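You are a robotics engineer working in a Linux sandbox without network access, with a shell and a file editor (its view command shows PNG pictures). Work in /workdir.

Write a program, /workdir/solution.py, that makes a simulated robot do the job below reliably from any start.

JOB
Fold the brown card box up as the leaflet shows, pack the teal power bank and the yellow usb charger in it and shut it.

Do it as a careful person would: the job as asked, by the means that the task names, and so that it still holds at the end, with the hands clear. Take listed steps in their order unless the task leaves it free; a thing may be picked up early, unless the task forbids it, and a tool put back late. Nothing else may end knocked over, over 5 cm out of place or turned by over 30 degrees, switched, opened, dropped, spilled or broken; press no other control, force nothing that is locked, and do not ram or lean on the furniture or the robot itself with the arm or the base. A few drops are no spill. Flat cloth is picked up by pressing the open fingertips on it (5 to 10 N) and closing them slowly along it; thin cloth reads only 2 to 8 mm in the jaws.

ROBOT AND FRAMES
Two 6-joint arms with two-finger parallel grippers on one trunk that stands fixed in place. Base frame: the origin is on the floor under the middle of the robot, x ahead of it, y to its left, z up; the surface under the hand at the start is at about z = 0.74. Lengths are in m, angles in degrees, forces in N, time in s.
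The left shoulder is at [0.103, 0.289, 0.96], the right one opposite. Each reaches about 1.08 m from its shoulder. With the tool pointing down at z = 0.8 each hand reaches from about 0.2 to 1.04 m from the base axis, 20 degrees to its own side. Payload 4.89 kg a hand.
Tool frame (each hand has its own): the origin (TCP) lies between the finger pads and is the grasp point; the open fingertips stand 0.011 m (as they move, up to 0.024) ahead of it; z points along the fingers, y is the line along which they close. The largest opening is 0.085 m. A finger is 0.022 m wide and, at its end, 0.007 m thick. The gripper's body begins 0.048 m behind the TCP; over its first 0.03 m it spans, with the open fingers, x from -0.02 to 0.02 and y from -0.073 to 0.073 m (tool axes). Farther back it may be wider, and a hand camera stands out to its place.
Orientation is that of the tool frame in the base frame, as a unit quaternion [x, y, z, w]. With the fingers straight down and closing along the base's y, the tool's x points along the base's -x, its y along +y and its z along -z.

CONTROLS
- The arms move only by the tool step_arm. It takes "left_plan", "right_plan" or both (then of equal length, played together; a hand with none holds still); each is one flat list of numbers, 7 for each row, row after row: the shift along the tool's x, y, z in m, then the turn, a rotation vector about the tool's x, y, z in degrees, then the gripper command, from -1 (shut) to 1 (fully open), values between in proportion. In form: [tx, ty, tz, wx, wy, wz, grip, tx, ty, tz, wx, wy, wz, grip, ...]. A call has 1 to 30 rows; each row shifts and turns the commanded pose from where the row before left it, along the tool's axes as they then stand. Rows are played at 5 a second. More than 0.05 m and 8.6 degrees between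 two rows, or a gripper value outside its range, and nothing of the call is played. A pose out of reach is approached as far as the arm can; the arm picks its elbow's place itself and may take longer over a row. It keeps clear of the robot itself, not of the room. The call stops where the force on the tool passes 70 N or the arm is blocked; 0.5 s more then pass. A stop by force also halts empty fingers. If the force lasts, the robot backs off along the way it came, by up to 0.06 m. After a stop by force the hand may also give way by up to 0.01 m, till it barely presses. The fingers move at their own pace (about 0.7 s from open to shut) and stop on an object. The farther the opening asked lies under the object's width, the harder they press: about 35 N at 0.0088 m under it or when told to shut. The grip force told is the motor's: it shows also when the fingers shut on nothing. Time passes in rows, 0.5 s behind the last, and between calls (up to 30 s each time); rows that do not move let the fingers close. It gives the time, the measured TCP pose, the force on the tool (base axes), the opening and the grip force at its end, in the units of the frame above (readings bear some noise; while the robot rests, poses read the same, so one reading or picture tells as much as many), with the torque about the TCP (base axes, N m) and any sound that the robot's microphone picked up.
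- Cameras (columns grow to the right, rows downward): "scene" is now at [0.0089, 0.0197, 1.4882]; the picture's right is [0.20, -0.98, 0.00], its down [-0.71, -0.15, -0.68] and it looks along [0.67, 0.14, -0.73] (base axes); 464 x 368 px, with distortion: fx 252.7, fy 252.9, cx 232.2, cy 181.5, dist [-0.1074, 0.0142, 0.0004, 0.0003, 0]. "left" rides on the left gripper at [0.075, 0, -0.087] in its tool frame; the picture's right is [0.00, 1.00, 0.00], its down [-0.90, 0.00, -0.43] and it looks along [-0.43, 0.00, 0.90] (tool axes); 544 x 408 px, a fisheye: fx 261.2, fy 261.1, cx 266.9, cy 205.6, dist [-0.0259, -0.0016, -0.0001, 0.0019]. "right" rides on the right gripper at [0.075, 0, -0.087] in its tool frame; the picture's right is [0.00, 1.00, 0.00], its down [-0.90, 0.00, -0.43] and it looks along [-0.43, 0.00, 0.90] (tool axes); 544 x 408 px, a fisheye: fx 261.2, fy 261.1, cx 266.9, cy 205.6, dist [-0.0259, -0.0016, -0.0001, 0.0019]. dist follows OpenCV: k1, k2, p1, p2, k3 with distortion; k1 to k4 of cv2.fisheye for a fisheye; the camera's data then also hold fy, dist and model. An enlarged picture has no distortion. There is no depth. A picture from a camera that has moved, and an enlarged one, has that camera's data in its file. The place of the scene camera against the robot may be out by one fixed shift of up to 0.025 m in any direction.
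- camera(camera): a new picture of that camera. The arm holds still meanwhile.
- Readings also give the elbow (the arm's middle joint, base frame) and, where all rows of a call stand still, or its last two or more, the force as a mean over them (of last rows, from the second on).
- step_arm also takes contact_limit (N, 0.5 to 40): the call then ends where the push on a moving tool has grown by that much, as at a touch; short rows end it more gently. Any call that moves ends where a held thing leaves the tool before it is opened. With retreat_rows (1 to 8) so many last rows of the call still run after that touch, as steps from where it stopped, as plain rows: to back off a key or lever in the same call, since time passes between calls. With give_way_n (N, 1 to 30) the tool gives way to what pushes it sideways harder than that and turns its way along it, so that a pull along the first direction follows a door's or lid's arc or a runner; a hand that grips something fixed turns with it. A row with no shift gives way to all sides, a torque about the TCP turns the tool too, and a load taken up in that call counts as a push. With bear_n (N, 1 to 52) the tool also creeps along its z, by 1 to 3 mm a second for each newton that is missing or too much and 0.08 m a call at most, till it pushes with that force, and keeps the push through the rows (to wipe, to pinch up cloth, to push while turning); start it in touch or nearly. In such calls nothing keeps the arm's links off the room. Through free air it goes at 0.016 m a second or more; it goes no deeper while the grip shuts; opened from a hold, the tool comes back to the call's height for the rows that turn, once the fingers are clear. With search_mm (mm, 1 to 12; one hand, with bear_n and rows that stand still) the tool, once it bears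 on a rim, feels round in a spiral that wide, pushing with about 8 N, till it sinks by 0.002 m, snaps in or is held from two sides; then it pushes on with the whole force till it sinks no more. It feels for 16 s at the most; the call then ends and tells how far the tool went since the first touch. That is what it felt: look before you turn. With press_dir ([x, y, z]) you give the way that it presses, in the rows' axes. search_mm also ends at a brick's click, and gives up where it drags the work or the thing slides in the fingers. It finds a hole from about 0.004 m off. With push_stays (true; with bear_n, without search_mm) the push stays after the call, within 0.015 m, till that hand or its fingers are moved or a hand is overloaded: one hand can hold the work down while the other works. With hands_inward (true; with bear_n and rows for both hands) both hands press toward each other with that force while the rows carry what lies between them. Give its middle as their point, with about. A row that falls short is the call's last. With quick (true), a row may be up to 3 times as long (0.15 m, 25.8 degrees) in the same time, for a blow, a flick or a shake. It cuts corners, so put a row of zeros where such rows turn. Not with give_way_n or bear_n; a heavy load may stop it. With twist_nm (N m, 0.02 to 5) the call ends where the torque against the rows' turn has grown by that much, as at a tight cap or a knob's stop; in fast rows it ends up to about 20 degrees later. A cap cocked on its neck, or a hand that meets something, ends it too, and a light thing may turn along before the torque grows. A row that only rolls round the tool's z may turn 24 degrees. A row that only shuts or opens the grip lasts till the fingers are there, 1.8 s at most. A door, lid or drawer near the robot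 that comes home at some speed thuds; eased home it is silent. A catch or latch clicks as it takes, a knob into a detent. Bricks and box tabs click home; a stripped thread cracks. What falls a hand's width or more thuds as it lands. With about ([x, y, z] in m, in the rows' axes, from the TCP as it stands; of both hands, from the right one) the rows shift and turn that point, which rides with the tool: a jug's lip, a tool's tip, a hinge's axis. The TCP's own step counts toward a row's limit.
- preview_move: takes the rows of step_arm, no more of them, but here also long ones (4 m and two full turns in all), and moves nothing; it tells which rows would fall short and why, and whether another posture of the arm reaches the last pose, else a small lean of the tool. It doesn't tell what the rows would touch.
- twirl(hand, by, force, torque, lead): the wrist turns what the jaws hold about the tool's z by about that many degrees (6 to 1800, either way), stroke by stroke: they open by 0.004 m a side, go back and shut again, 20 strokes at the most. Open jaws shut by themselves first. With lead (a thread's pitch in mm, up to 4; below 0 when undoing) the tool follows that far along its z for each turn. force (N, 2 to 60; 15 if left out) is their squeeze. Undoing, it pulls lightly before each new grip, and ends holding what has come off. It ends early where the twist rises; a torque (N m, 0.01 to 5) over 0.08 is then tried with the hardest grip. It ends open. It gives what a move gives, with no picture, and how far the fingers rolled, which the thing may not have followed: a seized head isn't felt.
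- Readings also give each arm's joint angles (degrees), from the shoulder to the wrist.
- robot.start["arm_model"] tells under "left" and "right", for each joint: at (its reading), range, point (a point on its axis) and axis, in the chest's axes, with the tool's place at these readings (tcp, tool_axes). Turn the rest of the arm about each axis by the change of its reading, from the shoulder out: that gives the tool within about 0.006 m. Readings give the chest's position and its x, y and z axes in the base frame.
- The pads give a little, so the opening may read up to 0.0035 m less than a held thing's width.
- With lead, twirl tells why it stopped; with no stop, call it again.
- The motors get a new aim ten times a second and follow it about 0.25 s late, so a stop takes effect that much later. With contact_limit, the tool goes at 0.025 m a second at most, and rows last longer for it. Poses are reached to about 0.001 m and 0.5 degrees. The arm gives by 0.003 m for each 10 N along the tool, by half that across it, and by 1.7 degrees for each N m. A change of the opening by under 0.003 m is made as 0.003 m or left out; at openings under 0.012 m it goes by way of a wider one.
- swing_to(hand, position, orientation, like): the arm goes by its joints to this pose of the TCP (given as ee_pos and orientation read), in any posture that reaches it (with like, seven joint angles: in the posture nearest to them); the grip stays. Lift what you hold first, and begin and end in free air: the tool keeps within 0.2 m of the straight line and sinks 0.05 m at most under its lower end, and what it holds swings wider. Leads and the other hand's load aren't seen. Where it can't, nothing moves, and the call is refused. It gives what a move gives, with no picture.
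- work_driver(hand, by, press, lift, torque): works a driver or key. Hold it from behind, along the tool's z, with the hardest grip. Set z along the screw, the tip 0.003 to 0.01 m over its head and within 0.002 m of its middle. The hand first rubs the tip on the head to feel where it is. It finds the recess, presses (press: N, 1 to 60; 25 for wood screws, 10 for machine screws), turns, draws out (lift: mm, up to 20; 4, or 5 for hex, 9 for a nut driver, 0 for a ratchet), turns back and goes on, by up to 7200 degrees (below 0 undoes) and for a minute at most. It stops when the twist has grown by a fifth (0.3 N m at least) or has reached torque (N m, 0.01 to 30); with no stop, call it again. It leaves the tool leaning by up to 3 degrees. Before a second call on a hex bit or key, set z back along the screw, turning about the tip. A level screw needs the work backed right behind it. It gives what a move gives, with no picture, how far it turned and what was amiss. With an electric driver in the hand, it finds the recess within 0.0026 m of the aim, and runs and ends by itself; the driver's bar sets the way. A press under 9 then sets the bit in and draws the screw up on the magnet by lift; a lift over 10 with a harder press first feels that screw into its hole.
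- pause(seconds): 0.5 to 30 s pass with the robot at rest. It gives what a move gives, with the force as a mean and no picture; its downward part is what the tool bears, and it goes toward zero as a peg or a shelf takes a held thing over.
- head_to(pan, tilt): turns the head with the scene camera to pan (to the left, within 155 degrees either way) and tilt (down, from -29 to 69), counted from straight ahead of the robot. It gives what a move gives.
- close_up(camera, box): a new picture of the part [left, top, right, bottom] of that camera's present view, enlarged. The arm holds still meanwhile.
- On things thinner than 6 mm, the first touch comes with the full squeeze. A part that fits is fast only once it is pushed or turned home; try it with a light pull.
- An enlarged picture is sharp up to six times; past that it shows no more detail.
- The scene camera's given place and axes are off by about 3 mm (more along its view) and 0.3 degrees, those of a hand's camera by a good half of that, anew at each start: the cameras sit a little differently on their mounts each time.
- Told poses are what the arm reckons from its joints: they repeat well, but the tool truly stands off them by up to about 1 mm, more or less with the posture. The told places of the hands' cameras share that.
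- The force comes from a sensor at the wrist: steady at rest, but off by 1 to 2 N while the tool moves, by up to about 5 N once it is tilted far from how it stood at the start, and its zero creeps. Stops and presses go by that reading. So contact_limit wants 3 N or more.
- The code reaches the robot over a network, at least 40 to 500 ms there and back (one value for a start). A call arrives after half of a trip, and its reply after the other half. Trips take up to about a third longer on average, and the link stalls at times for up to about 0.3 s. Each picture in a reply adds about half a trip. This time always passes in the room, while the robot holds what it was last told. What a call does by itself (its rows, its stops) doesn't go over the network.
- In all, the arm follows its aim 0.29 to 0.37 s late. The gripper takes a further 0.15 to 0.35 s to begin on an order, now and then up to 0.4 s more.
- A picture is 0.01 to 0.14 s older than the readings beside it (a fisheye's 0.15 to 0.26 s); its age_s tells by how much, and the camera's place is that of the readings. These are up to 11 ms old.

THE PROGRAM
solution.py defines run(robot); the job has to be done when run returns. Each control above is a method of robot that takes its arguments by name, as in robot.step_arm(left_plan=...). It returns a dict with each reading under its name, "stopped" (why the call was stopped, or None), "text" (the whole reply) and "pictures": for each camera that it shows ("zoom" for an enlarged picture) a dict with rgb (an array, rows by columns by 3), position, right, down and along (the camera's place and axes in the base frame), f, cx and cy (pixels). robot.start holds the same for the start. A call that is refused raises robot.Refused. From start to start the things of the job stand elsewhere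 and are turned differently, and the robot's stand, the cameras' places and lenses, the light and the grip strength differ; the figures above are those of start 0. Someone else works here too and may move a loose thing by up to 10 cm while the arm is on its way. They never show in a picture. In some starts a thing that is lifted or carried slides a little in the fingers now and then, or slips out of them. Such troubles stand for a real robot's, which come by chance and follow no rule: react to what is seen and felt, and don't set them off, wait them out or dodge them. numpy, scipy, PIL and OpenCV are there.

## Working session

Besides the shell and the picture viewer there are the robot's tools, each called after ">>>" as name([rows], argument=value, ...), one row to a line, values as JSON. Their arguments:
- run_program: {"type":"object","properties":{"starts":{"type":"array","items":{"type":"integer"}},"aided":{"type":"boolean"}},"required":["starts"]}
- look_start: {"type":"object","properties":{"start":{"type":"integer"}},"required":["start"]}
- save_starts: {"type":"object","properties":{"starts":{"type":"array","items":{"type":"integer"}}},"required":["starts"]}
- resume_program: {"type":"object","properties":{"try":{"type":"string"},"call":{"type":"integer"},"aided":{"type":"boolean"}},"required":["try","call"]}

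Start 0 reads:
time_s: 0.0
left_ee_pos: [0.6208, 0.4635, 1.0228]
left_orientation: [0.0, 1.0, 0.0, 0.0]
left_wrist_force: [0.0, 0.0, 0.0]
left_wrist_torque: [0.0, 0.0, 0.0]
left_grip_width: 0.0853
left_finger_force: 0.1
left_joint angles: [-18.2, 9.6, 0.0, 97.3, 106.9, 90.0, -18.2]
left_elbow: [0.13, 0.4359, 1.3789]
right_ee_pos: [0.5413, -0.1457, 1.035]
right_orientation: [0.0, 1.0, 0.0, 0.001]
right_wrist_force: [0.0, 0.0, 0.0]
right_wrist_torque: [0.0, 0.0, 0.0]
right_grip_width: 0.0853
right_finger_force: 0.1
right_joint angles: [15.7, 8.0, 0.0, 97.4, 105.5, 90.0, 15.7]
right_elbow: [0.1149, -0.397, 1.3808]
chest position: [0.0, -0.0001, 0.9599]
chest axes: [[1.0, -0.0002, 0.0], [0.0002, 1.0, 0.0], [0.0, 0.0, 1.0]]
head pan, tilt: [11.7, 46.8]
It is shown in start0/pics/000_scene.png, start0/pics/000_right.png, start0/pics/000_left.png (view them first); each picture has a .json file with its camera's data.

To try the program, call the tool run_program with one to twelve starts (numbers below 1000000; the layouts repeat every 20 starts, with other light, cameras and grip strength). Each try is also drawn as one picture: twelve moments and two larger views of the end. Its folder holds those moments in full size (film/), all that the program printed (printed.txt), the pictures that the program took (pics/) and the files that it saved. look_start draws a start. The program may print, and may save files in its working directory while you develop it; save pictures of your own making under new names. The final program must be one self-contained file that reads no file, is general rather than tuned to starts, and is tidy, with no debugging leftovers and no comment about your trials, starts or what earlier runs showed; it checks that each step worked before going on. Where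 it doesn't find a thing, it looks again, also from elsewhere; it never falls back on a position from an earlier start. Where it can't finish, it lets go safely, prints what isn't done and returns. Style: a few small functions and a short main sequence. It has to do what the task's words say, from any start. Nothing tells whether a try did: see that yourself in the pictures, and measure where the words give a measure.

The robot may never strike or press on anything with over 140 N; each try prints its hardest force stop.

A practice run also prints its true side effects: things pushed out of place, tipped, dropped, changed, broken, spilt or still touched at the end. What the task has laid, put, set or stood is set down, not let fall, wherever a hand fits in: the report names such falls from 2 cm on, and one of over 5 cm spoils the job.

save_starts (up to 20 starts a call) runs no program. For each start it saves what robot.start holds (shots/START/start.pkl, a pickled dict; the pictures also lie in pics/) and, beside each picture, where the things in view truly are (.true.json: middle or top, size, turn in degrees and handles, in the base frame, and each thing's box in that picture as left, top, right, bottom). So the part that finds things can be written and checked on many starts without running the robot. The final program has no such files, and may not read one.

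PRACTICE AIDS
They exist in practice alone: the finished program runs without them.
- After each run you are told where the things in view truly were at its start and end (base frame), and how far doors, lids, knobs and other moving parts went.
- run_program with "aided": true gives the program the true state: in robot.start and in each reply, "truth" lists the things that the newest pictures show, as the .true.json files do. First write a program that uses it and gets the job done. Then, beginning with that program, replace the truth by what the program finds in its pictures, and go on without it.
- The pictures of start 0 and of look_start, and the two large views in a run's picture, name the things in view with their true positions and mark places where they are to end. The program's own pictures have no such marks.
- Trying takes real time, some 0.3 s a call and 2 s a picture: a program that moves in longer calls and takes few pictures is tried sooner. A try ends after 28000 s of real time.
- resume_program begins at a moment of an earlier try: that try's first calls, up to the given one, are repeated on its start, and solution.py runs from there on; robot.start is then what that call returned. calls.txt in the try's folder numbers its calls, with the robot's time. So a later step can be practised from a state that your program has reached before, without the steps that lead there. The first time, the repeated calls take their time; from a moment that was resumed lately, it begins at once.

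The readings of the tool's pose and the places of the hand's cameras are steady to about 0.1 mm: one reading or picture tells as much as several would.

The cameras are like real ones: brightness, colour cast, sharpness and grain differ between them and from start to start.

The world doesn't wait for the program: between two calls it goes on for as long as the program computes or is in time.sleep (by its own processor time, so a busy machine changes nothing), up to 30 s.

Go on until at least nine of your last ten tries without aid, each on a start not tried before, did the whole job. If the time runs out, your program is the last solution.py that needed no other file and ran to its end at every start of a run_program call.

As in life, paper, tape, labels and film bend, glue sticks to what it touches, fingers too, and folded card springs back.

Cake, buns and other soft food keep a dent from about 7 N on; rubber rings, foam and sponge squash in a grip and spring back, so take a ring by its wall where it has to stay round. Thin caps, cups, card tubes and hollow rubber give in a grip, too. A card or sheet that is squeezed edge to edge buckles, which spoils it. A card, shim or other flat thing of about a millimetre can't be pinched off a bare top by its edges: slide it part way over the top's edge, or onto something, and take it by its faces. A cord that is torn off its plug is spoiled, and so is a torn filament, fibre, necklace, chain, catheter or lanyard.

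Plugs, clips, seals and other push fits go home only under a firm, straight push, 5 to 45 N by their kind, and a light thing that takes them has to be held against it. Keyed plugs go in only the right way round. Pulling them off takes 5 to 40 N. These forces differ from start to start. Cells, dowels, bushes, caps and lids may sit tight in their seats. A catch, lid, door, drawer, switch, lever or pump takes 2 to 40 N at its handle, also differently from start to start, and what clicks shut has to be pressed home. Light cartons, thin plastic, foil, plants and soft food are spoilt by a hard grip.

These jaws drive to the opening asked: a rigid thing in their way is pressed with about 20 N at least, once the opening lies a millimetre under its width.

```bash
cd /workdir; ls -laR . | head -50; cat start0/pics/*.json
```

```text
.:
total 16
drwxr-xr-x  4 agent agent 4096 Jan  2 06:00 .
drwxr-xr-x 22 root  root  4096 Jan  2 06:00 ..
drwxr-xr-x  2 agent agent 4096 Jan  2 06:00 pics
drwxr-xr-x  3 agent agent 4096 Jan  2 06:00 start0

./pics:
total 8
drwxr-xr-x 2 agent agent 4096 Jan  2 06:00 .
drwxr-xr-x 4 agent agent 4096 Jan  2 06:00 ..

./start0:
total 12
drwxr-xr-x 3 agent agent 4096 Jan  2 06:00 .
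drwxr-xr-x 4 agent agent 4096 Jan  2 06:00 ..
drwxr-xr-x 2 agent agent 4096 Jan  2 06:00 pics

./start0/pics:
total 944
drwxr-xr-x 2 agent agent   4096 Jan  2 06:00 .
drwxr-xr-x 3 agent agent   4096 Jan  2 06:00 ..
-rw-r--r-- 1 agent agent    274 Jan  1  1970 000_left.json
-rw-r--r-- 1 agent agent 340227 Jan  1  1970 000_left.png
-rw-r--r-- 1 agent agent    274 Jan  1  1970 000_right.json
-rw-r--r-- 1 agent agent 308225 Jan  1  1970 000_right.png
-rw-r--r-- 1 agent agent    272 Jan  1  1970 000_scene.json
-rw-r--r-- 1 agent agent 287547 Jan  1  1970 000_scene.png
{"position": [0.5466, 0.4638, 1.1099], "right": [-0.0008, 1.0, 0.0023], "down": [0.9029, -0.0002, 0.4298], "along": [0.4298, 0.0024, -0.9029], "f": 261.2, "cx": 266.9, "cy": 205.6, "fy": 261.1, "dist": [-0.0259, -0.0016, -0.0001, 0.0019], "model": "fisheye", "age_s": 0.232}{"position": [0.4666, -0.1452, 1.1229], "right": [-0.0011, 1.0, 0.003], "down": [0.9026, -0.0003, 0.4305], "along": [0.4305, 0.0033, -0.9026], "f": 261.2, "cx": 266.9, "cy": 205.6, "fy": 261.1, "dist": [-0.0259, -0.0016, -0.0001, 0.0019], "model": "fisheye", "age_s": 0.167}{"position": [0.0089, 0.0197, 1.4882], "right": [0.2032, -0.9791, 0.0], "down": [-0.714, -0.1482, -0.6843], "along": [0.67, 0.139, -0.7292], "f": 252.7, "cx": 232.2, "cy": 181.5, "fy": 252.9, "dist": [-0.1074, 0.0142, 0.0004, 0.0003, 0], "model": "radial", "age_s": 0.114}
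```

View /workdir/start0/pics/000_scene.png

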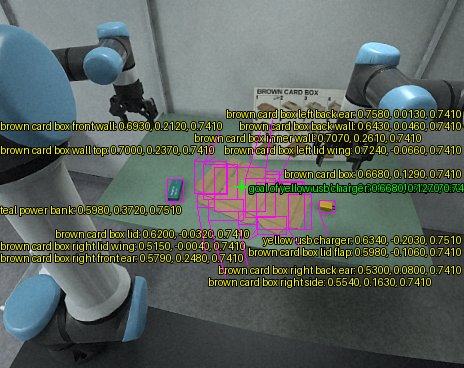

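View /workdir/start0/pics/000_right.png

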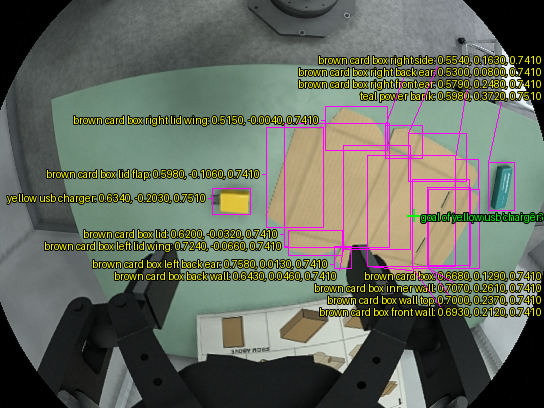

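View /workdir/start0/pics/000_left.png

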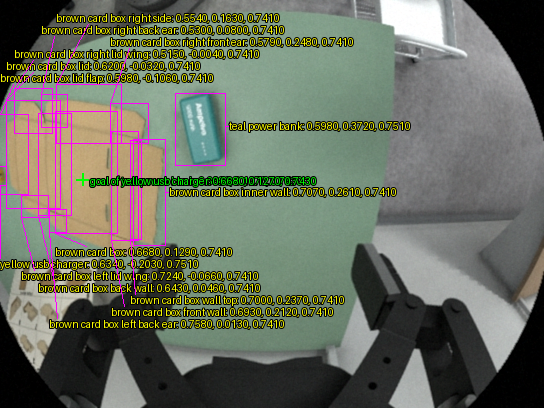

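>>> save_starts(starts=[0,1,2,3,4,5,6,7,8,9,10,11,12,13,14,15,16,17,18,19])

```text
shots/0: start.pkl, pics/000_scene.true.json, pics/000_right.true.json, pics/000_left.true.json
shots/1: start.pkl, pics/000_scene.true.json, pics/000_right.true.json, pics/000_left.true.json
shots/2: start.pkl, pics/000_scene.true.json, pics/000_right.true.json, pics/000_left.true.json
shots/3: start.pkl, pics/000_scene.true.json, pics/000_right.true.json, pics/000_left.true.json
shots/4: start.pkl, pics/000_scene.true.json, pics/000_right.true.json, pics/000_left.true.json
shots/5: start.pkl, pics/000_scene.true.json, pics/000_right.true.json, pics/000_left.true.json
shots/6: start.pkl, pics/000_scene.true.json, pics/000_right.true.json, pics/000_left.true.json
shots/7: start.pkl, pics/000_scene.true.json, pics/000_right.true.json, pics/000_left.true.json
shots/8: start.pkl, pics/000_scene.true.json, pics/000_right.true.json, pics/000_left.true.json
shots/9: start.pkl, pics/000_scene.true.json, pics/000_right.true.json, pics/000_left.true.json
shots/10: start.pkl, pics/000_scene.true.json, pics/000_right.true.json, pics/000_left.true.json
shots/11: start.pkl, pics/000_scene.true.json, pics/000_right.true.json, pics/000_left.true.json
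shots/12: start.pkl, pics/000_scene.true.json, pics/000_right.true.json, pics/000_left.true.json
shots/13: start.pkl, pics/000_scene.true.json, pics/000_right.true.json, pics/000_left.true.json
shots/14: start.pkl, pics/000_scene.true.json, pics/000_right.true.json, pics/000_left.true.json
shots/15: start.pkl, pics/000_scene.true.json, pics/000_right.true.json, pics/000_left.true.json
shots/16: start.pkl, pics/000_scene.true.json, pics/000_right.true.json, pics/000_left.true.json
shots/17: start.pkl, pics/000_scene.true.json, pics/000_right.true.json, pics/000_left.true.json
shots/18: start.pkl, pics/000_scene.true.json, pics/000_right.true.json, pics/000_left.true.json
shots/19: start.pkl, pics/000_scene.true.json, pics/000_right.true.json, pics/000_left.true.json
```

```bash
cd /workdir; ls -R shots | head -40; nproc; free -g; python3 -V; pip list 2>/dev/null
```

```text
shots:
0
1
10
11
12
13
14
15
16
17
18
19
2
3
4
5
6
7
8
9

shots/0:
pics
start.pkl

shots/0/pics:
000_left.json
000_left.png
000_left.true.json
000_right.json
000_right.png
000_right.true.json
000_scene.json
000_scene.png
000_scene.true.json

shots/1:
pics
start.pkl
2
               total        used        free      shared  buff/cache   available
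Mem:               3           0           3           0           0           3
Swap:              0           0           0
Python 3.13.15
```

```bash
cd /workdir; cat shots/0/pics/000_scene.true.json; python3 -c "
import pickle
d=pickle.load(open('shots/0/start.pkl','rb'))
for k,v in d.items():
    if k=='pictures':
        for c,p in v.items(): print(c,{a:(b if a!='rgb' else b.shape) for a,b in p.items()})
    else: print(k,':',v)
"; python3 -c "import cv2,scipy,numpy;print(cv2.__version__,scipy.__version__,numpy.__version__)"; python3 -c "import matplotlib"; python3 -c "import mujoco"; which gcc g++
```

```text
{"time_s": 0.0, "things": [{"name": "brown card box", "centre": [0.668, 0.129, 0.741], "size": [0.193, 0.128, 0.003], "yaw": 164.0, "tilt": 0, "foot_top_z": [0.74, 0.743], "box": [214, 167, 265, 211]}, {"name": "teal power bank", "centre": [0.598, 0.372, 0.751], "size": [0.098, 0.044, 0.022], "yaw": 9.0, "tilt": 0, "foot_top_z": [0.74, 0.762], "box": [167, 179, 183, 201]}, {"name": "brown card box inside", "top": [0.668, 0.127, 0.743], "size": [0.166, 0.091], "yaw": 164.0}, {"name": "yellow usb charger", "centre": [0.634, -0.203, 0.751], "size": [0.06, 0.033, 0.022], "yaw": 85.0, "tilt": 0, "foot_top_z": [0.74, 0.762], "box": [319, 200, 335, 212]}, {"name": "brown card box lid flap", "centre": [0.598, -0.106, 0.741], "handles": [[0.595, -0.117, 0.741]], "moves": "turns", "axis": [-0.96, 0.28, 0.0], "pivot": [0.604, -0.089, 0.741], "now": 0.0, "shut_open": [90.0, 0.0], "box": [288, 194, 311, 229]}, {"name": "brown card box lid", "centre": [0.62, -0.032, 0.741], "moves": "turns", "axis": [-0.96, 0.28, 0.0], "pivot": [0.637, 0.024, 0.741], "now": -0.0, "shut_open": [90.0, 0.0], "box": [256, 182, 304, 229]}, {"name": "brown card box right lid wing", "centre": [0.515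, -0.004, 0.741], "handles": [[0.501, -0.011, 0.741]], "moves": "turns", "axis": [0.28, 0.96, 0.0], "pivot": [0.532, -0.006, 0.741], "now": 0.0, "shut_open": [90.0, 0.0], "box": [257, 216, 286, 234]}, {"name": "brown card box left lid wing", "centre": [0.724, -0.066, 0.741], "handles": [[0.733, -0.079, 0.741]], "moves": "turns", "axis": [-0.28, -0.96, 0.0], "pivot": [0.709, -0.059, 0.741], "now": 0.0, "shut_open": [90.0, 0.0], "box": [277, 181, 302, 192]}, {"name": "brown card box right front ear", "centre": [0.579, 0.248, 0.741], "handles": [[0.59, 0.268, 0.741]], "moves": "turns", "axis": [0.96, -0.28, 0.0], "pivot": [0.571, 0.221, 0.741], "now": -0.0, "shut_open": [90.0, 0.0], "box": [197, 194, 214, 207]}, {"name": "brown card box inner wall", "centre": [0.707, 0.261, 0.741], "handles": [[0.711, 0.275, 0.741]], "moves": "turns", "axis": [0.96, -0.28, 0.0], "pivot": [0.701, 0.24, 0.741], "now": 0.0, "shut_open": [90.0, 0.0], "box": [194, 161, 226, 193]}, {"name": "brown card box back wall", "centre": [0.643, 0.046, 0.741], "moves": "turns", "axis": [-0.96, 0.28, 0.0], "pivot": [0.65, 0.067, 0.741], "now": -0.0, "shut_open": [90.0, 0.0], "box": [245, 178, 275, 217]}, {"name": "brown card box wall top", "centre": [0.7, 0.237, 0.741], "moves": "turns", "axis": [0.96, -0.28, 0.0], "pivot": [0.699, 0.234, 0.741], "now": -0.0, "shut_open": [90.0, 0.0], "box": [203, 164, 227, 194]}, {"name": "brown card box right back ear", "centre": [0.53, 0.08, 0.741], "handles": [[0.528, 0.061, 0.741]], "moves": "turns", "axis": [-0.96, 0.28, 0.0], "pivot": [0.536, 0.105, 0.741], "now": 0.0, "shut_open": [90.0, 0.0], "box": [238, 211, 256, 224]}, {"name": "brown card box front wall", "centre": [0.693, 0.212, 0.741], "moves": "turns", "axis": [0.96, -0.28, 0.0], "pivot": [0.686, 0.19, 0.741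], "now": -0.0, "shut_open": [90.0, 0.0], "box": [203, 164, 237, 199]}, {"name": "brown card box left back ear", "centre": [0.758, 0.013, 0.741], "handles": [[0.744, -0.003, 0.741]], "moves": "turns", "axis": [-0.96, 0.28, 0.0], "pivot": [0.766, 0.037, 0.741], "now": 0.0, "shut_open": [90.0, 0.0], "box": [265, 171, 279, 182]}, {"name": "brown card box right side", "centre": [0.554, 0.163, 0.741], "moves": "turns", "axis": [0.28, 0.96, 0.0], "pivot": [0.576, 0.156, 0.741], "now": 0.0, "shut_open": [90.0, 0.0], "box": [208, 199, 243, 220]}]}stopped : None
text : time_s: 0.0
left_ee_pos: [0.6208, 0.4635, 1.0228]
left_orientation: [0.0, 1.0, 0.0, 0.0]
left_wrist_force: [0.0, 0.0, 0.0]
left_wrist_torque: [0.0, 0.0, 0.0]
left_grip_width: 0.0853
left_finger_force: 0.1
left_joint angles: [-18.2, 9.6, 0.0, 97.3, 106.9, 90.0, -18.2]
left_elbow: [0.13, 0.4359, 1.3789]
right_ee_pos: [0.5413, -0.1457, 1.035]
right_orientation: [0.0, 1.0, 0.0, 0.001]
right_wrist_force: [0.0, 0.0, 0.0]
right_wrist_torque: [0.0, 0.0, 0.0]
right_grip_width: 0.0853
right_finger_force: 0.1
right_joint angles: [15.7, 8.0, 0.0, 97.4, 105.5, 90.0, 15.7]
right_elbow: [0.1149, -0.397, 1.3808]
chest position: [0.0, -0.0001, 0.9599]
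chest axes: [[1.0, -0.0002, 0.0], [0.0002, 1.0, 0.0], [0.0, 0.0, 1.0]]
head pan, tilt: [11.7, 46.8]
time_s : 0.0
left_ee_pos : [0.6208, 0.4635, 1.0228]
left_orientation : [0.0, 1.0, 0.0, 0.0]
left_wrist_force : [0.0, 0.0, 0.0]
left_wrist_torque : [0.0, 0.0, 0.0]
left_grip_width : 0.0853
left_finger_force : 0.1
left_joint angles : [-18.2, 9.6, 0.0, 97.3, 106.9, 90.0, -18.2]
left_elbow : [0.13, 0.4359, 1.3789]
right_ee_pos : [0.5413, -0.1457, 1.035]
right_orientation : [0.0, 1.0, 0.0, 0.001]
right_wrist_force : [0.0, 0.0, 0.0]
right_wrist_torque : [0.0, 0.0, 0.0]
right_grip_width : 0.0853
right_finger_force : 0.1
right_joint angles : [15.7, 8.0, 0.0, 97.4, 105.5, 90.0, 15.7]
right_elbow : [0.1149, -0.397, 1.3808]
chest position : [0.0, -0.0001, 0.9599]
chest axes : [[1.0, -0.0002, 0.0], [0.0002, 1.0, 0.0], [0.0, 0.0, 1.0]]
head pan, tilt : [11.7, 46.8]
scene {'position': array([0.0089, 0.0197, 1.4882]), 'right': array([ 0.2032, -0.9791,  0.    ]), 'down': array([-0.714 , -0.1482, -0.6843]), 'along': array([ 0.67  ,  0.139 , -0.7292]), 'f': 252.7, 'cx': 232.2, 'cy': 181.5, 'fy': 252.9, 'dist': array([-0.1074,  0.0142,  0.0004,  0.0003,  0.    ]), 'model': 'radial', 'age_s': 0.114, 'rgb': (368, 464, 3)}
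right {'position': array([ 0.4666, -0.1452,  1.1229]), 'right': array([-0.0011,  1.    ,  0.003 ]), 'down': array([ 9.026e-01, -3.000e-04,  4.305e-01]), 'along': array([ 0.4305,  0.0033, -0.9026]), 'f': 261.2, 'cx': 266.9, 'cy': 205.6, 'fy': 261.1, 'dist': array([-0.0259, -0.0016, -0.0001,  0.0019]), 'model': 'fisheye', 'age_s': 0.167, 'rgb': (408, 544, 3)}
left {'position': array([0.5466, 0.4638, 1.1099]), 'right': array([-8.0e-04,  1.0e+00,  2.3e-03]), 'down': array([ 9.029e-01, -2.000e-04,  4.298e-01]), 'along': array([ 0.4298,  0.0024, -0.9029]), 'f': 261.2, 'cx': 266.9, 'cy': 205.6, 'fy': 261.1, 'dist': array([-0.0259, -0.0016, -0.0001,  0.0019]), 'model': 'fisheye', 'age_s': 0.232, 'rgb': (408, 544, 3)}
arm_model : {'left': {'at': [-18.23, 9.64, 0.0, 97.28, 106.91, 89.98, -18.24], 'range': [[-170.0, 170.0], [-95.0, 112.0], [0.0, 0.0], [2.0, 164.0], [-66.0, 273.0], [-170.0, 170.0], [-175.0, 175.0]], 'point': [[0.06, 0.42, 0.0], [0.1032, 0.2889, 0.0], [0.1032, 0.2889, 0.0], [0.1298, 0.4356, 0.419], [0.486, 0.5529, 0.3049], [0.5257, 0.4323, 0.3049], [0.6207, 0.4636, 0.2049]], 'axis': [[0.0, 0.0, -1.0], [-0.3128, 0.9498, 0.0], [0.0, 0.0, 0.0], [-0.3128, 0.9498, 0.0], [0.3128, -0.9498, 0.0], [0.9498, 0.3128, -0.0001], [0.0, 0.0003, 1.0]], 'slides': [False, False, False, False, False, False, False], 'tcp': [0.6207, 0.4635, 0.0629], 'tool_axes': [[-1.0, 0.0002, 0.0], [0.0002, 1.0, -0.0003], [0.0, -0.0003, -1.0]]}, 'right': {'at': [15.71, 8.02, 0.0, 97.36, 105.46, 89.98, 15.69], 'range': [[-170.0, 170.0], [-95.0, 112.0], [0.0, 0.0], [2.0, 164.0], [-66.0, 273.0], [-170.0, 170.0], [-175.0, 175.0]], 'point': [[0.06, -0.42, 0.0], [0.0226, -0.2872, 0.0], [0.0226, -0.2872, 0.0], [0.1152, -0.3972, 0.4208], [0.4791, -0.2949, 0.3168], [0.4447, -0.1726, 0.3168], [0.541, -0.1455, 0.217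]], 'axis': [[0.0, 0.0, 1.0], [-0.2708, 0.9626, 0.0], [0.0, 0.0, 0.0], [-0.2708, 0.9626, 0.0], [0.2708, -0.9626, 0.0], [-0.9626, -0.2708, -0.0013], [0.0012, 0.0007, -1.0]], 'slides': [False, False, False, False, False, False, False], 'tcp': [0.5412, -0.1454, 0.0749], 'tool_axes': [[-1.0, -0.0003, -0.0012], [-0.0003, 1.0, 0.0007], [0.0012, 0.0007, -1.0]]}}
4.12.0 1.16.1 2.3.5Traceback (most recent call last):
  File "<string>", line 1, in <module>
    import matplotlib
ModuleNotFoundError: No module named 'matplotlib'
which: no gcc in (/usr/local/sbin:/usr/local/bin:/usr/sbin:/usr/bin:/sbin:/bin)
which: no g++ in (/usr/local/sbin:/usr/local/bin:/usr/sbin:/usr/bin:/sbin:/bin)
```

View /workdir/shots/0/pics/000_scene.png

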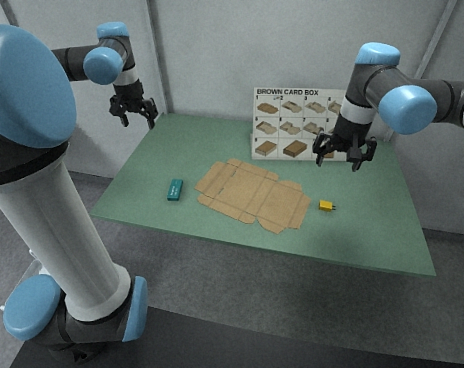

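View /workdir/shots/0/pics/000_right.png

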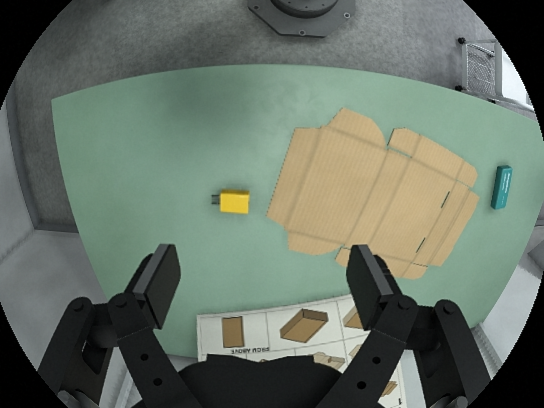

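```bash
cd /workdir; python3 -c "
from PIL import Image
for k in range(2):
    im=Image.new('RGB',(464*4,368*3))
    for j in range(12):
        i=k*12+j
        if i>=20: break
        im.paste(Image.open(f'shots/{i}/pics/000_scene.png'),(464*(j%4),368*(j//4)))
    im.save(f'pics/all{k}.png')
import json,pickle
for i in range(20):
    T={}
    for c in ['scene','left','right']:
        for t in json.load(open(f'shots/{i}/pics/000_{c}.true.json'))['things']: T[t['name']]=t
    d=pickle.load(open(f'shots/{i}/start.pkl','rb'))
    print(i,d['left_ee_pos'],d['right_ee_pos'],d['head pan, tilt'],d['chest position'])
    for n,t in T.items():
        if 'moves' not in t: print('   ',n,t.get('centre',t.get('top')),t['size'],t['yaw'])
    print('   ',len(T))
"
```

```text
0 [0.6208, 0.4635, 1.0228] [0.5413, -0.1457, 1.035] [11.7, 46.8] [0.0, -0.0001, 0.9599]
    brown card box [0.668, 0.129, 0.741] [0.193, 0.128, 0.003] 164.0
    teal power bank [0.598, 0.372, 0.751] [0.098, 0.044, 0.022] 9.0
    brown card box inside [0.668, 0.127, 0.743] [0.166, 0.091] 164.0
    yellow usb charger [0.634, -0.203, 0.751] [0.06, 0.033, 0.022] 85.0
    16
1 [0.5883, 0.3202, 1.0664] [0.5335, -0.1719, 1.0365] [5.9, 49.3] [0.0001, 0.0, 0.96]
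    brown card box [0.688, -0.002, 0.741] [0.193, 0.128, 0.003] 29.0
    teal power bank [0.597, 0.351, 0.751] [0.098, 0.044, 0.022] 120.0
    brown card box inside [0.688, -0.001, 0.743] [0.166, 0.091] 29.0
    yellow usb charger [0.695, -0.321, 0.751] [0.06, 0.033, 0.022] -83.0
    16
2 [0.698, 0.3617, 1.0392] [0.557, -0.2206, 1.0729] [3.9, 52.8] [0.0, -0.0002, 0.9599]
    brown card box [0.596, 0.05, 0.741] [0.193, 0.128, 0.003] 176.0
    teal power bank [0.582, 0.302, 0.751] [0.098, 0.044, 0.022] -12.0
    brown card box inside [0.595, 0.048, 0.743] [0.166, 0.091] 176.0
    yellow usb charger [0.497, -0.273, 0.751] [0.06, 0.033, 0.022] 12.0
    16
3 [0.574, 0.2661, 1.0353] [0.6378, -0.2585, 1.0283] [4.0, 54.3] [0.0001, 0.0001, 0.96]
    brown card box [0.491, 0.021, 0.741] [0.193, 0.128, 0.003] -167.0
    teal power bank [0.649, 0.286, 0.751] [0.098, 0.044, 0.022] 117.0
    brown card box inside [0.491, 0.02, 0.743] [0.166, 0.091] -167.0
    yellow usb charger [0.51, -0.295, 0.751] [0.06, 0.033, 0.022] -13.0
    leaflet [0.833, 0.036, 0.873] [0.42, 0.193, 0.265] -88.0
    16
4 [0.5328, 0.3067, 1.0537] [0.5533, -0.0905, 1.0772] [11.8, 53.4] [0.0002, -0.0001, 0.9602]
    brown card box [0.525, 0.151, 0.741] [0.193, 0.128, 0.003] -164.0
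    teal power bank [0.541, 0.381, 0.751] [0.098, 0.044, 0.022] -98.0
    brown card box inside [0.525, 0.149, 0.743] [0.166, 0.091] -164.0
    yellow usb charger [0.677, -0.184, 0.751] [0.06, 0.033, 0.022] 34.0
    16
5 [0.6321, 0.2023, 1.0231] [0.6958, -0.3861, 1.0244] [-13.0, 49.5] [-0.0002, 0.0, 0.9601]
    brown card box [0.738, -0.066, 0.741] [0.193, 0.128, 0.003] 168.0
    teal power bank [0.741, 0.231, 0.751] [0.098, 0.044, 0.022] -123.0
    brown card box inside [0.737, -0.067, 0.743] [0.166, 0.091] 168.0
    yellow usb charger [0.648, -0.419, 0.751] [0.06, 0.033, 0.022] -143.0
    16
6 [0.6231, 0.4457, 1.0465] [0.5557, -0.0726, 1.0418] [6.5, 52.0] [0.0002, 0.0002, 0.9601]
    brown card box [0.584, 0.099, 0.741] [0.193, 0.128, 0.003] -32.0
    teal power bank [0.655, 0.49, 0.751] [0.098, 0.044, 0.022] 95.0
    brown card box inside [0.585, 0.1, 0.743] [0.166, 0.091] -32.0
    yellow usb charger [0.476, -0.265, 0.751] [0.06, 0.033, 0.022] 167.0
    16
7 [0.5213, 0.2064, 0.9875] [0.5712, -0.3441, 1.0293] [-2.6, 54.6] [-0.0001, -0.0001, 0.9599]
    brown card box [0.541, -0.061, 0.741] [0.193, 0.128, 0.003] 58.0
    teal power bank [0.489, 0.3, 0.751] [0.098, 0.044, 0.022] 134.0
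    brown card box inside [0.539, -0.06, 0.743] [0.166, 0.091] 58.0
    yellow usb charger [0.398, -0.309, 0.751] [0.06, 0.033, 0.022] 118.0
    16
8 [0.5225, 0.2912, 1.0249] [0.5926, -0.191, 0.9925] [1.6, 55.4] [-0.0001, 0.0, 0.9599]
    brown card box [0.512, 0.03, 0.741] [0.193, 0.128, 0.003] 146.0
    teal power bank [0.478, 0.313, 0.751] [0.098, 0.044, 0.022] -130.0
    brown card box inside [0.511, 0.028, 0.743] [0.166, 0.091] 146.0
    yellow usb charger [0.595, -0.276, 0.751] [0.06, 0.033, 0.022] -169.0
    leaflet [0.85, -0.102, 0.873] [0.42, 0.193, 0.265] -86.0
    16
9 [0.549, 0.11, 1.0773] [0.5481, -0.3302, 0.9891] [-0.2, 50.0] [0.0, -0.0, 0.9601]
    brown card box [0.646, -0.103, 0.741] [0.193, 0.128, 0.003] -142.0
    teal power bank [0.548, 0.226, 0.751] [0.098, 0.044, 0.022] -135.0
    brown card box inside [0.647, -0.104, 0.743] [0.166, 0.091] -142.0
    yellow usb charger [0.545, -0.323, 0.751] [0.06, 0.033, 0.022] -7.0
    16
10 [0.6228, 0.3529, 1.0155] [0.5432, -0.1391, 1.0501] [-0.8, 42.0] [0.0001, 0.0001, 0.9599]
    brown card box [0.556, 0.03, 0.741] [0.193, 0.128, 0.003] -175.0
    teal power bank [0.53, 0.348, 0.751] [0.098, 0.044, 0.022] -126.0
    brown card box inside [0.556, 0.029, 0.743] [0.166, 0.091] -175.0
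    yellow usb charger [0.786, -0.233, 0.751] [0.06, 0.033, 0.022] -98.0
    16
11 [0.5525, 0.0937, 1.0666] [0.6147, -0.3883, 1.0384] [-0.2, 56.0] [-0.0, -0.0002, 0.96]
    brown card box [0.542, -0.112, 0.741] [0.193, 0.128, 0.003] 2.0
    teal power bank [0.481, 0.274, 0.751] [0.098, 0.044, 0.022] 1.0
    brown card box inside [0.542, -0.11, 0.743] [0.166, 0.091] 2.0
    yellow usb charger [0.454, -0.372, 0.751] [0.06, 0.033, 0.022] 1.0
    16
12 [0.5278, 0.3754, 1.0493] [0.5508, -0.1051, 1.0542] [13.5, 53.1] [-0.0001, -0.0001, 0.96]
    brown card box [0.494, 0.055, 0.741] [0.193, 0.128, 0.003] 171.0
    teal power bank [0.638, 0.386, 0.751] [0.098, 0.044, 0.022] 130.0
    brown card box inside [0.494, 0.054, 0.743] [0.166, 0.091] 171.0
    yellow usb charger [0.661, -0.121, 0.751] [0.06, 0.033, 0.022] -116.0
    16
13 [0.5458, 0.1244, 1.0269] [0.5366, -0.3159, 1.0482] [-2.9, 47.5] [-0.0, -0.0001, 0.9601]
    brown card box [0.552, -0.11, 0.741] [0.193, 0.128, 0.003] -173.0
    teal power bank [0.651, 0.219, 0.751] [0.098, 0.044, 0.022] 81.0
    brown card box inside [0.553, -0.112, 0.743] [0.166, 0.091] -173.0
    yellow usb charger [0.561, -0.462, 0.751] [0.06, 0.033, 0.022] -32.0
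    16
14 [0.5999, 0.1195, 1.0356] [0.6357, -0.4605, 0.9764] [-0.8, 53.6] [-0.0, 0.0001, 0.9603]
    brown card box [0.499, -0.193, 0.741] [0.193, 0.128, 0.003] -21.0
    teal power bank [0.629, 0.332, 0.751] [0.098, 0.044, 0.022] 148.0
    brown card box inside [0.5, -0.191, 0.743] [0.166, 0.091] -21.0
    yellow usb charger [0.618, -0.399, 0.751] [0.06, 0.033, 0.022] -46.0
    leaflet [0.871, -0.022, 0.873] [0.42, 0.193, 0.265] -76.0
    16
15 [0.7276, 0.2856, 0.9827] [0.5222, -0.2036, 1.0607] [2.0, 56.2] [-0.0001, -0.0001, 0.96]
    brown card box [0.511, -0.044, 0.741] [0.193, 0.128, 0.003] -154.0
    teal power bank [0.552, 0.273, 0.751] [0.098, 0.044, 0.022] -31.0
    brown card box inside [0.511, -0.046, 0.743] [0.166, 0.091] -154.0
    yellow usb charger [0.385, -0.285, 0.751] [0.06, 0.033, 0.022] 128.0
    leaflet [0.814, -0.097, 0.873] [0.42, 0.193, 0.265] -93.0
    16
16 [0.5352, 0.1663, 1.0211] [0.6571, -0.2917, 1.0648] [1.4, 52.5] [0.0001, -0.0002, 0.9599]
    brown card box [0.578, -0.03, 0.741] [0.193, 0.128, 0.003] -150.0
    teal power bank [0.582, 0.349, 0.751] [0.098, 0.044, 0.022] -92.0
    brown card box inside [0.578, -0.031, 0.743] [0.166, 0.091] -150.0
    yellow usb charger [0.698, -0.34, 0.751] [0.06, 0.033, 0.022] 137.0
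    16
17 [0.5324, 0.4155, 1.0386] [0.5547, -0.0806, 0.9933] [15.7, 56.7] [-0.0, 0.0001, 0.9601]
    brown card box [0.48, 0.123, 0.741] [0.193, 0.128, 0.003] -5.0
    teal power bank [0.411, 0.444, 0.751] [0.098, 0.044, 0.022] -37.0
    brown card box inside [0.48, 0.125, 0.743] [0.166, 0.091] -5.0
    yellow usb charger [0.556, -0.165, 0.751] [0.06, 0.033, 0.022] 50.0
    16
18 [0.6159, 0.2443, 1.0565] [0.522, -0.2044, 1.0719] [-1.1, 54.3] [0.0001, 0.0001, 0.9601]
    brown card box [0.438, -0.057, 0.741] [0.193, 0.128, 0.003] -97.0
    teal power bank [0.519, 0.305, 0.751] [0.098, 0.044, 0.022] 136.0
    brown card box inside [0.44, -0.057, 0.743] [0.166, 0.091] -97.0
    yellow usb charger [0.637, -0.293, 0.751] [0.06, 0.033, 0.022] -25.0
    16
19 [0.54, 0.1512, 1.0365] [0.5193, -0.3122, 1.0017] [-6.5, 50.7] [-0.0001, -0.0001, 0.9601]
    brown card box [0.622, -0.024, 0.741] [0.193, 0.128, 0.003] 150.0
    teal power bank [0.639, 0.211, 0.751] [0.098, 0.044, 0.022] 138.0
    brown card box inside [0.622, -0.025, 0.743] [0.166, 0.091] 150.0
    yellow usb charger [0.516, -0.361, 0.751] [0.06, 0.033, 0.022] -138.0
    16
```

View /workdir/pics/all0.png

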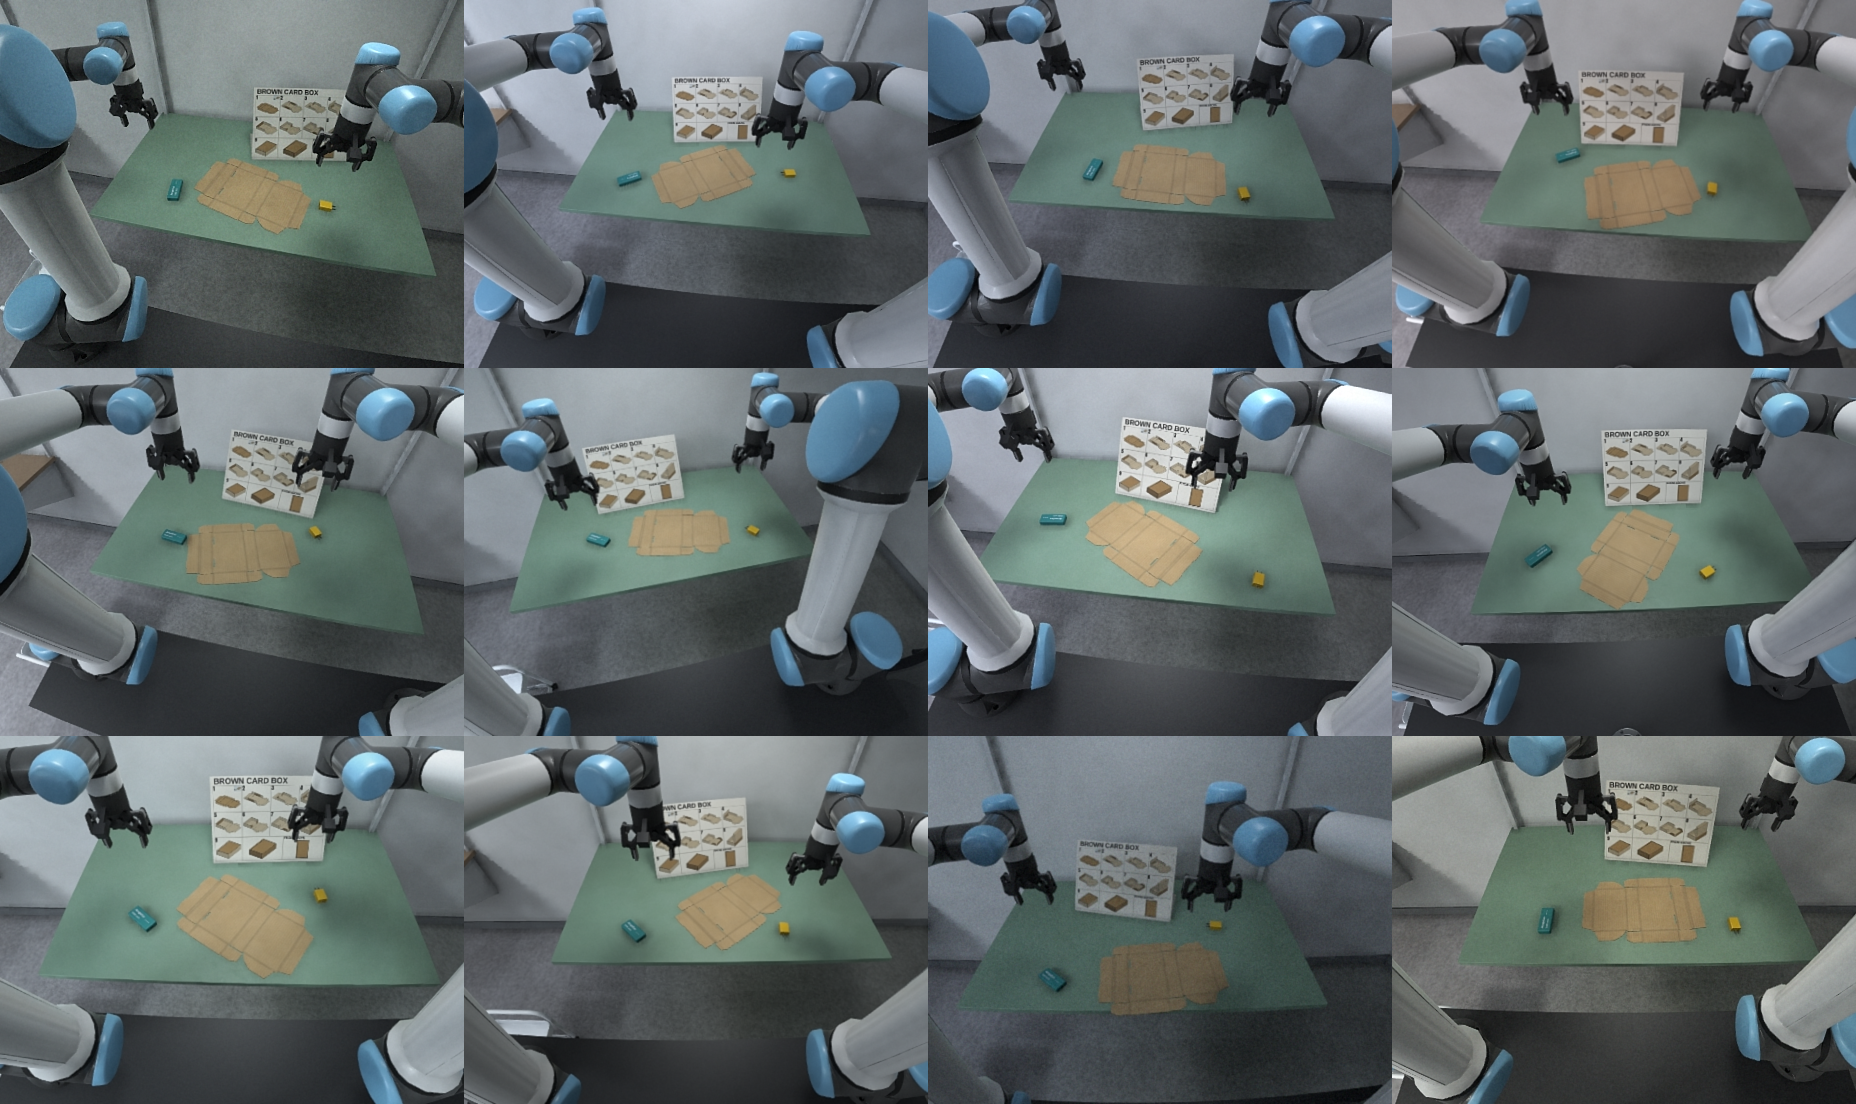

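View /workdir/pics/all1.png

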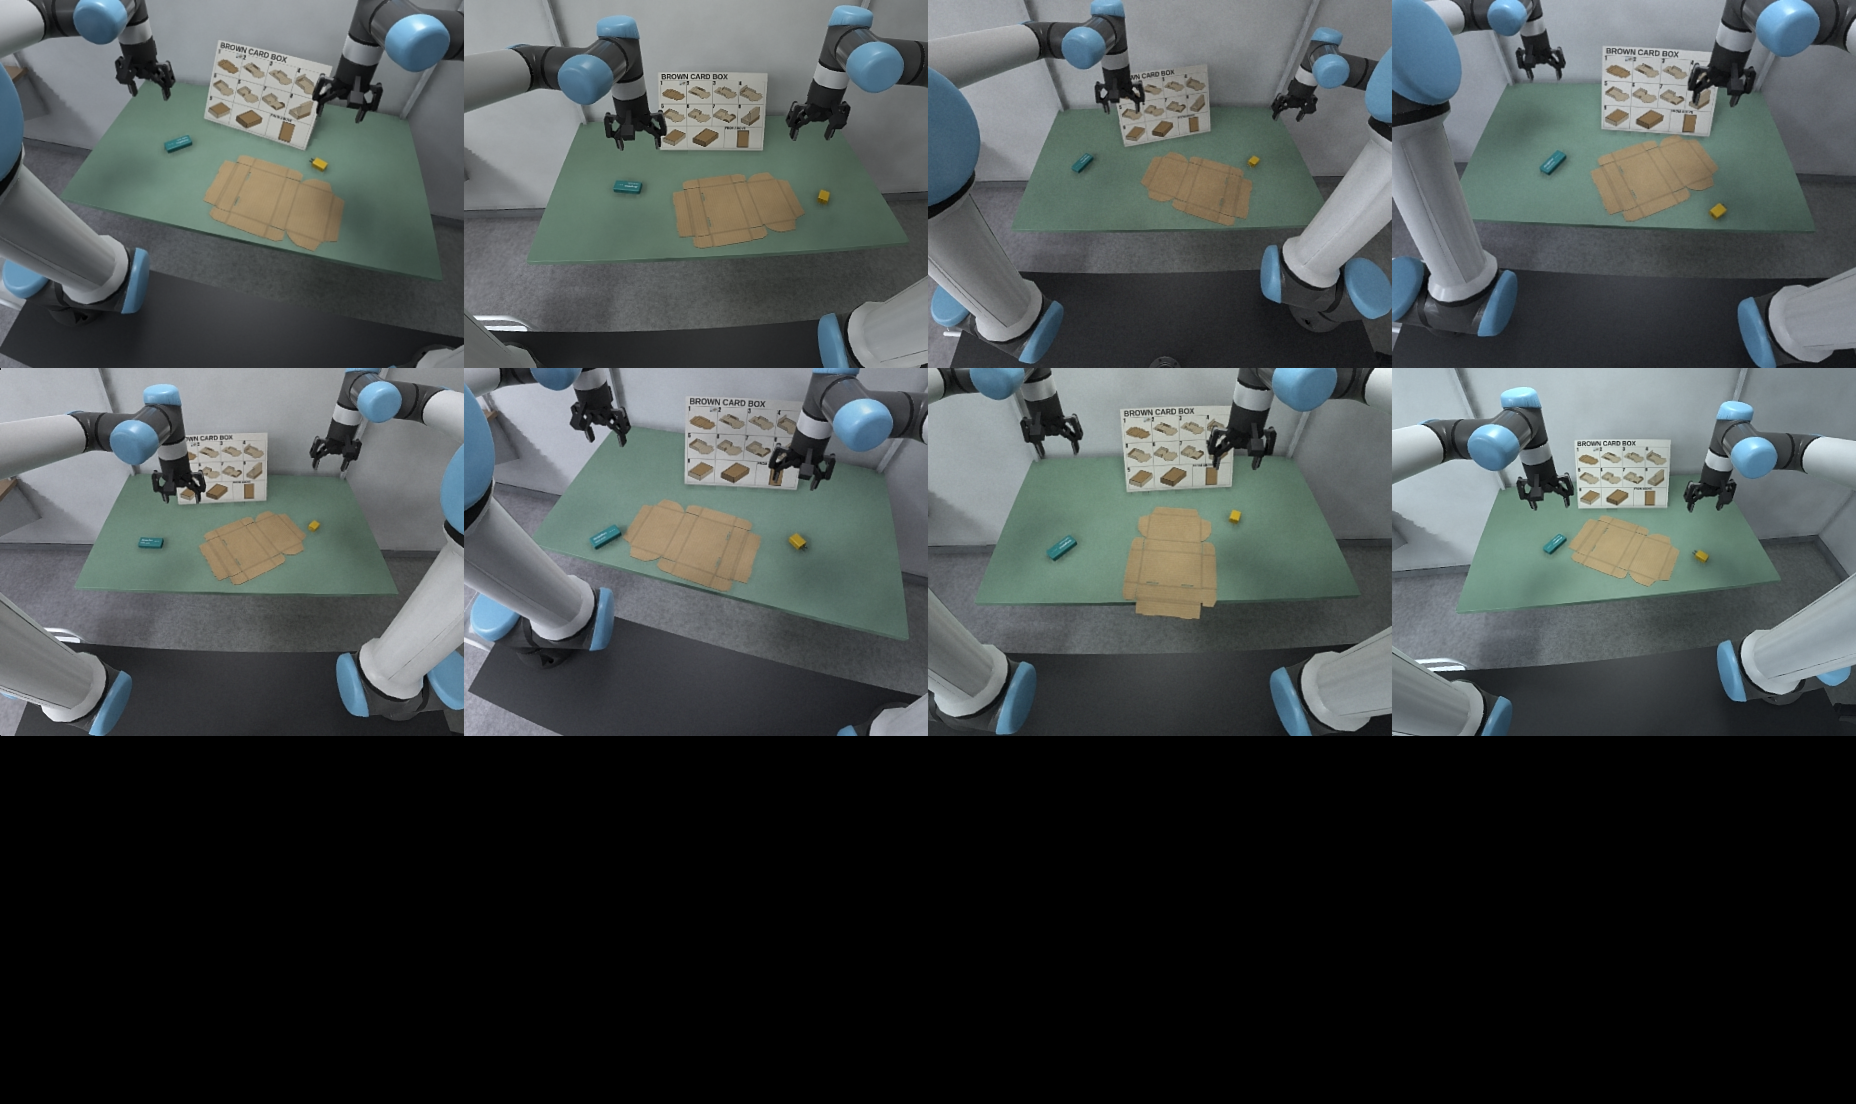

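```bash
cd /workdir; cat > solution.py <<'E'
def run(robot):
    print(robot.start.get("truth"))
    for box in ([180,65,290,150],[184,80,238,120],[232,80,286,120],[184,110,238,150],[232,110,286,150],[184,96,238,136],[232,96,286,136],[180,150,320,240]):
        r=robot.close_up(camera="scene", box=box)
        print(r["text"])
E
```

```text
(no output)
```

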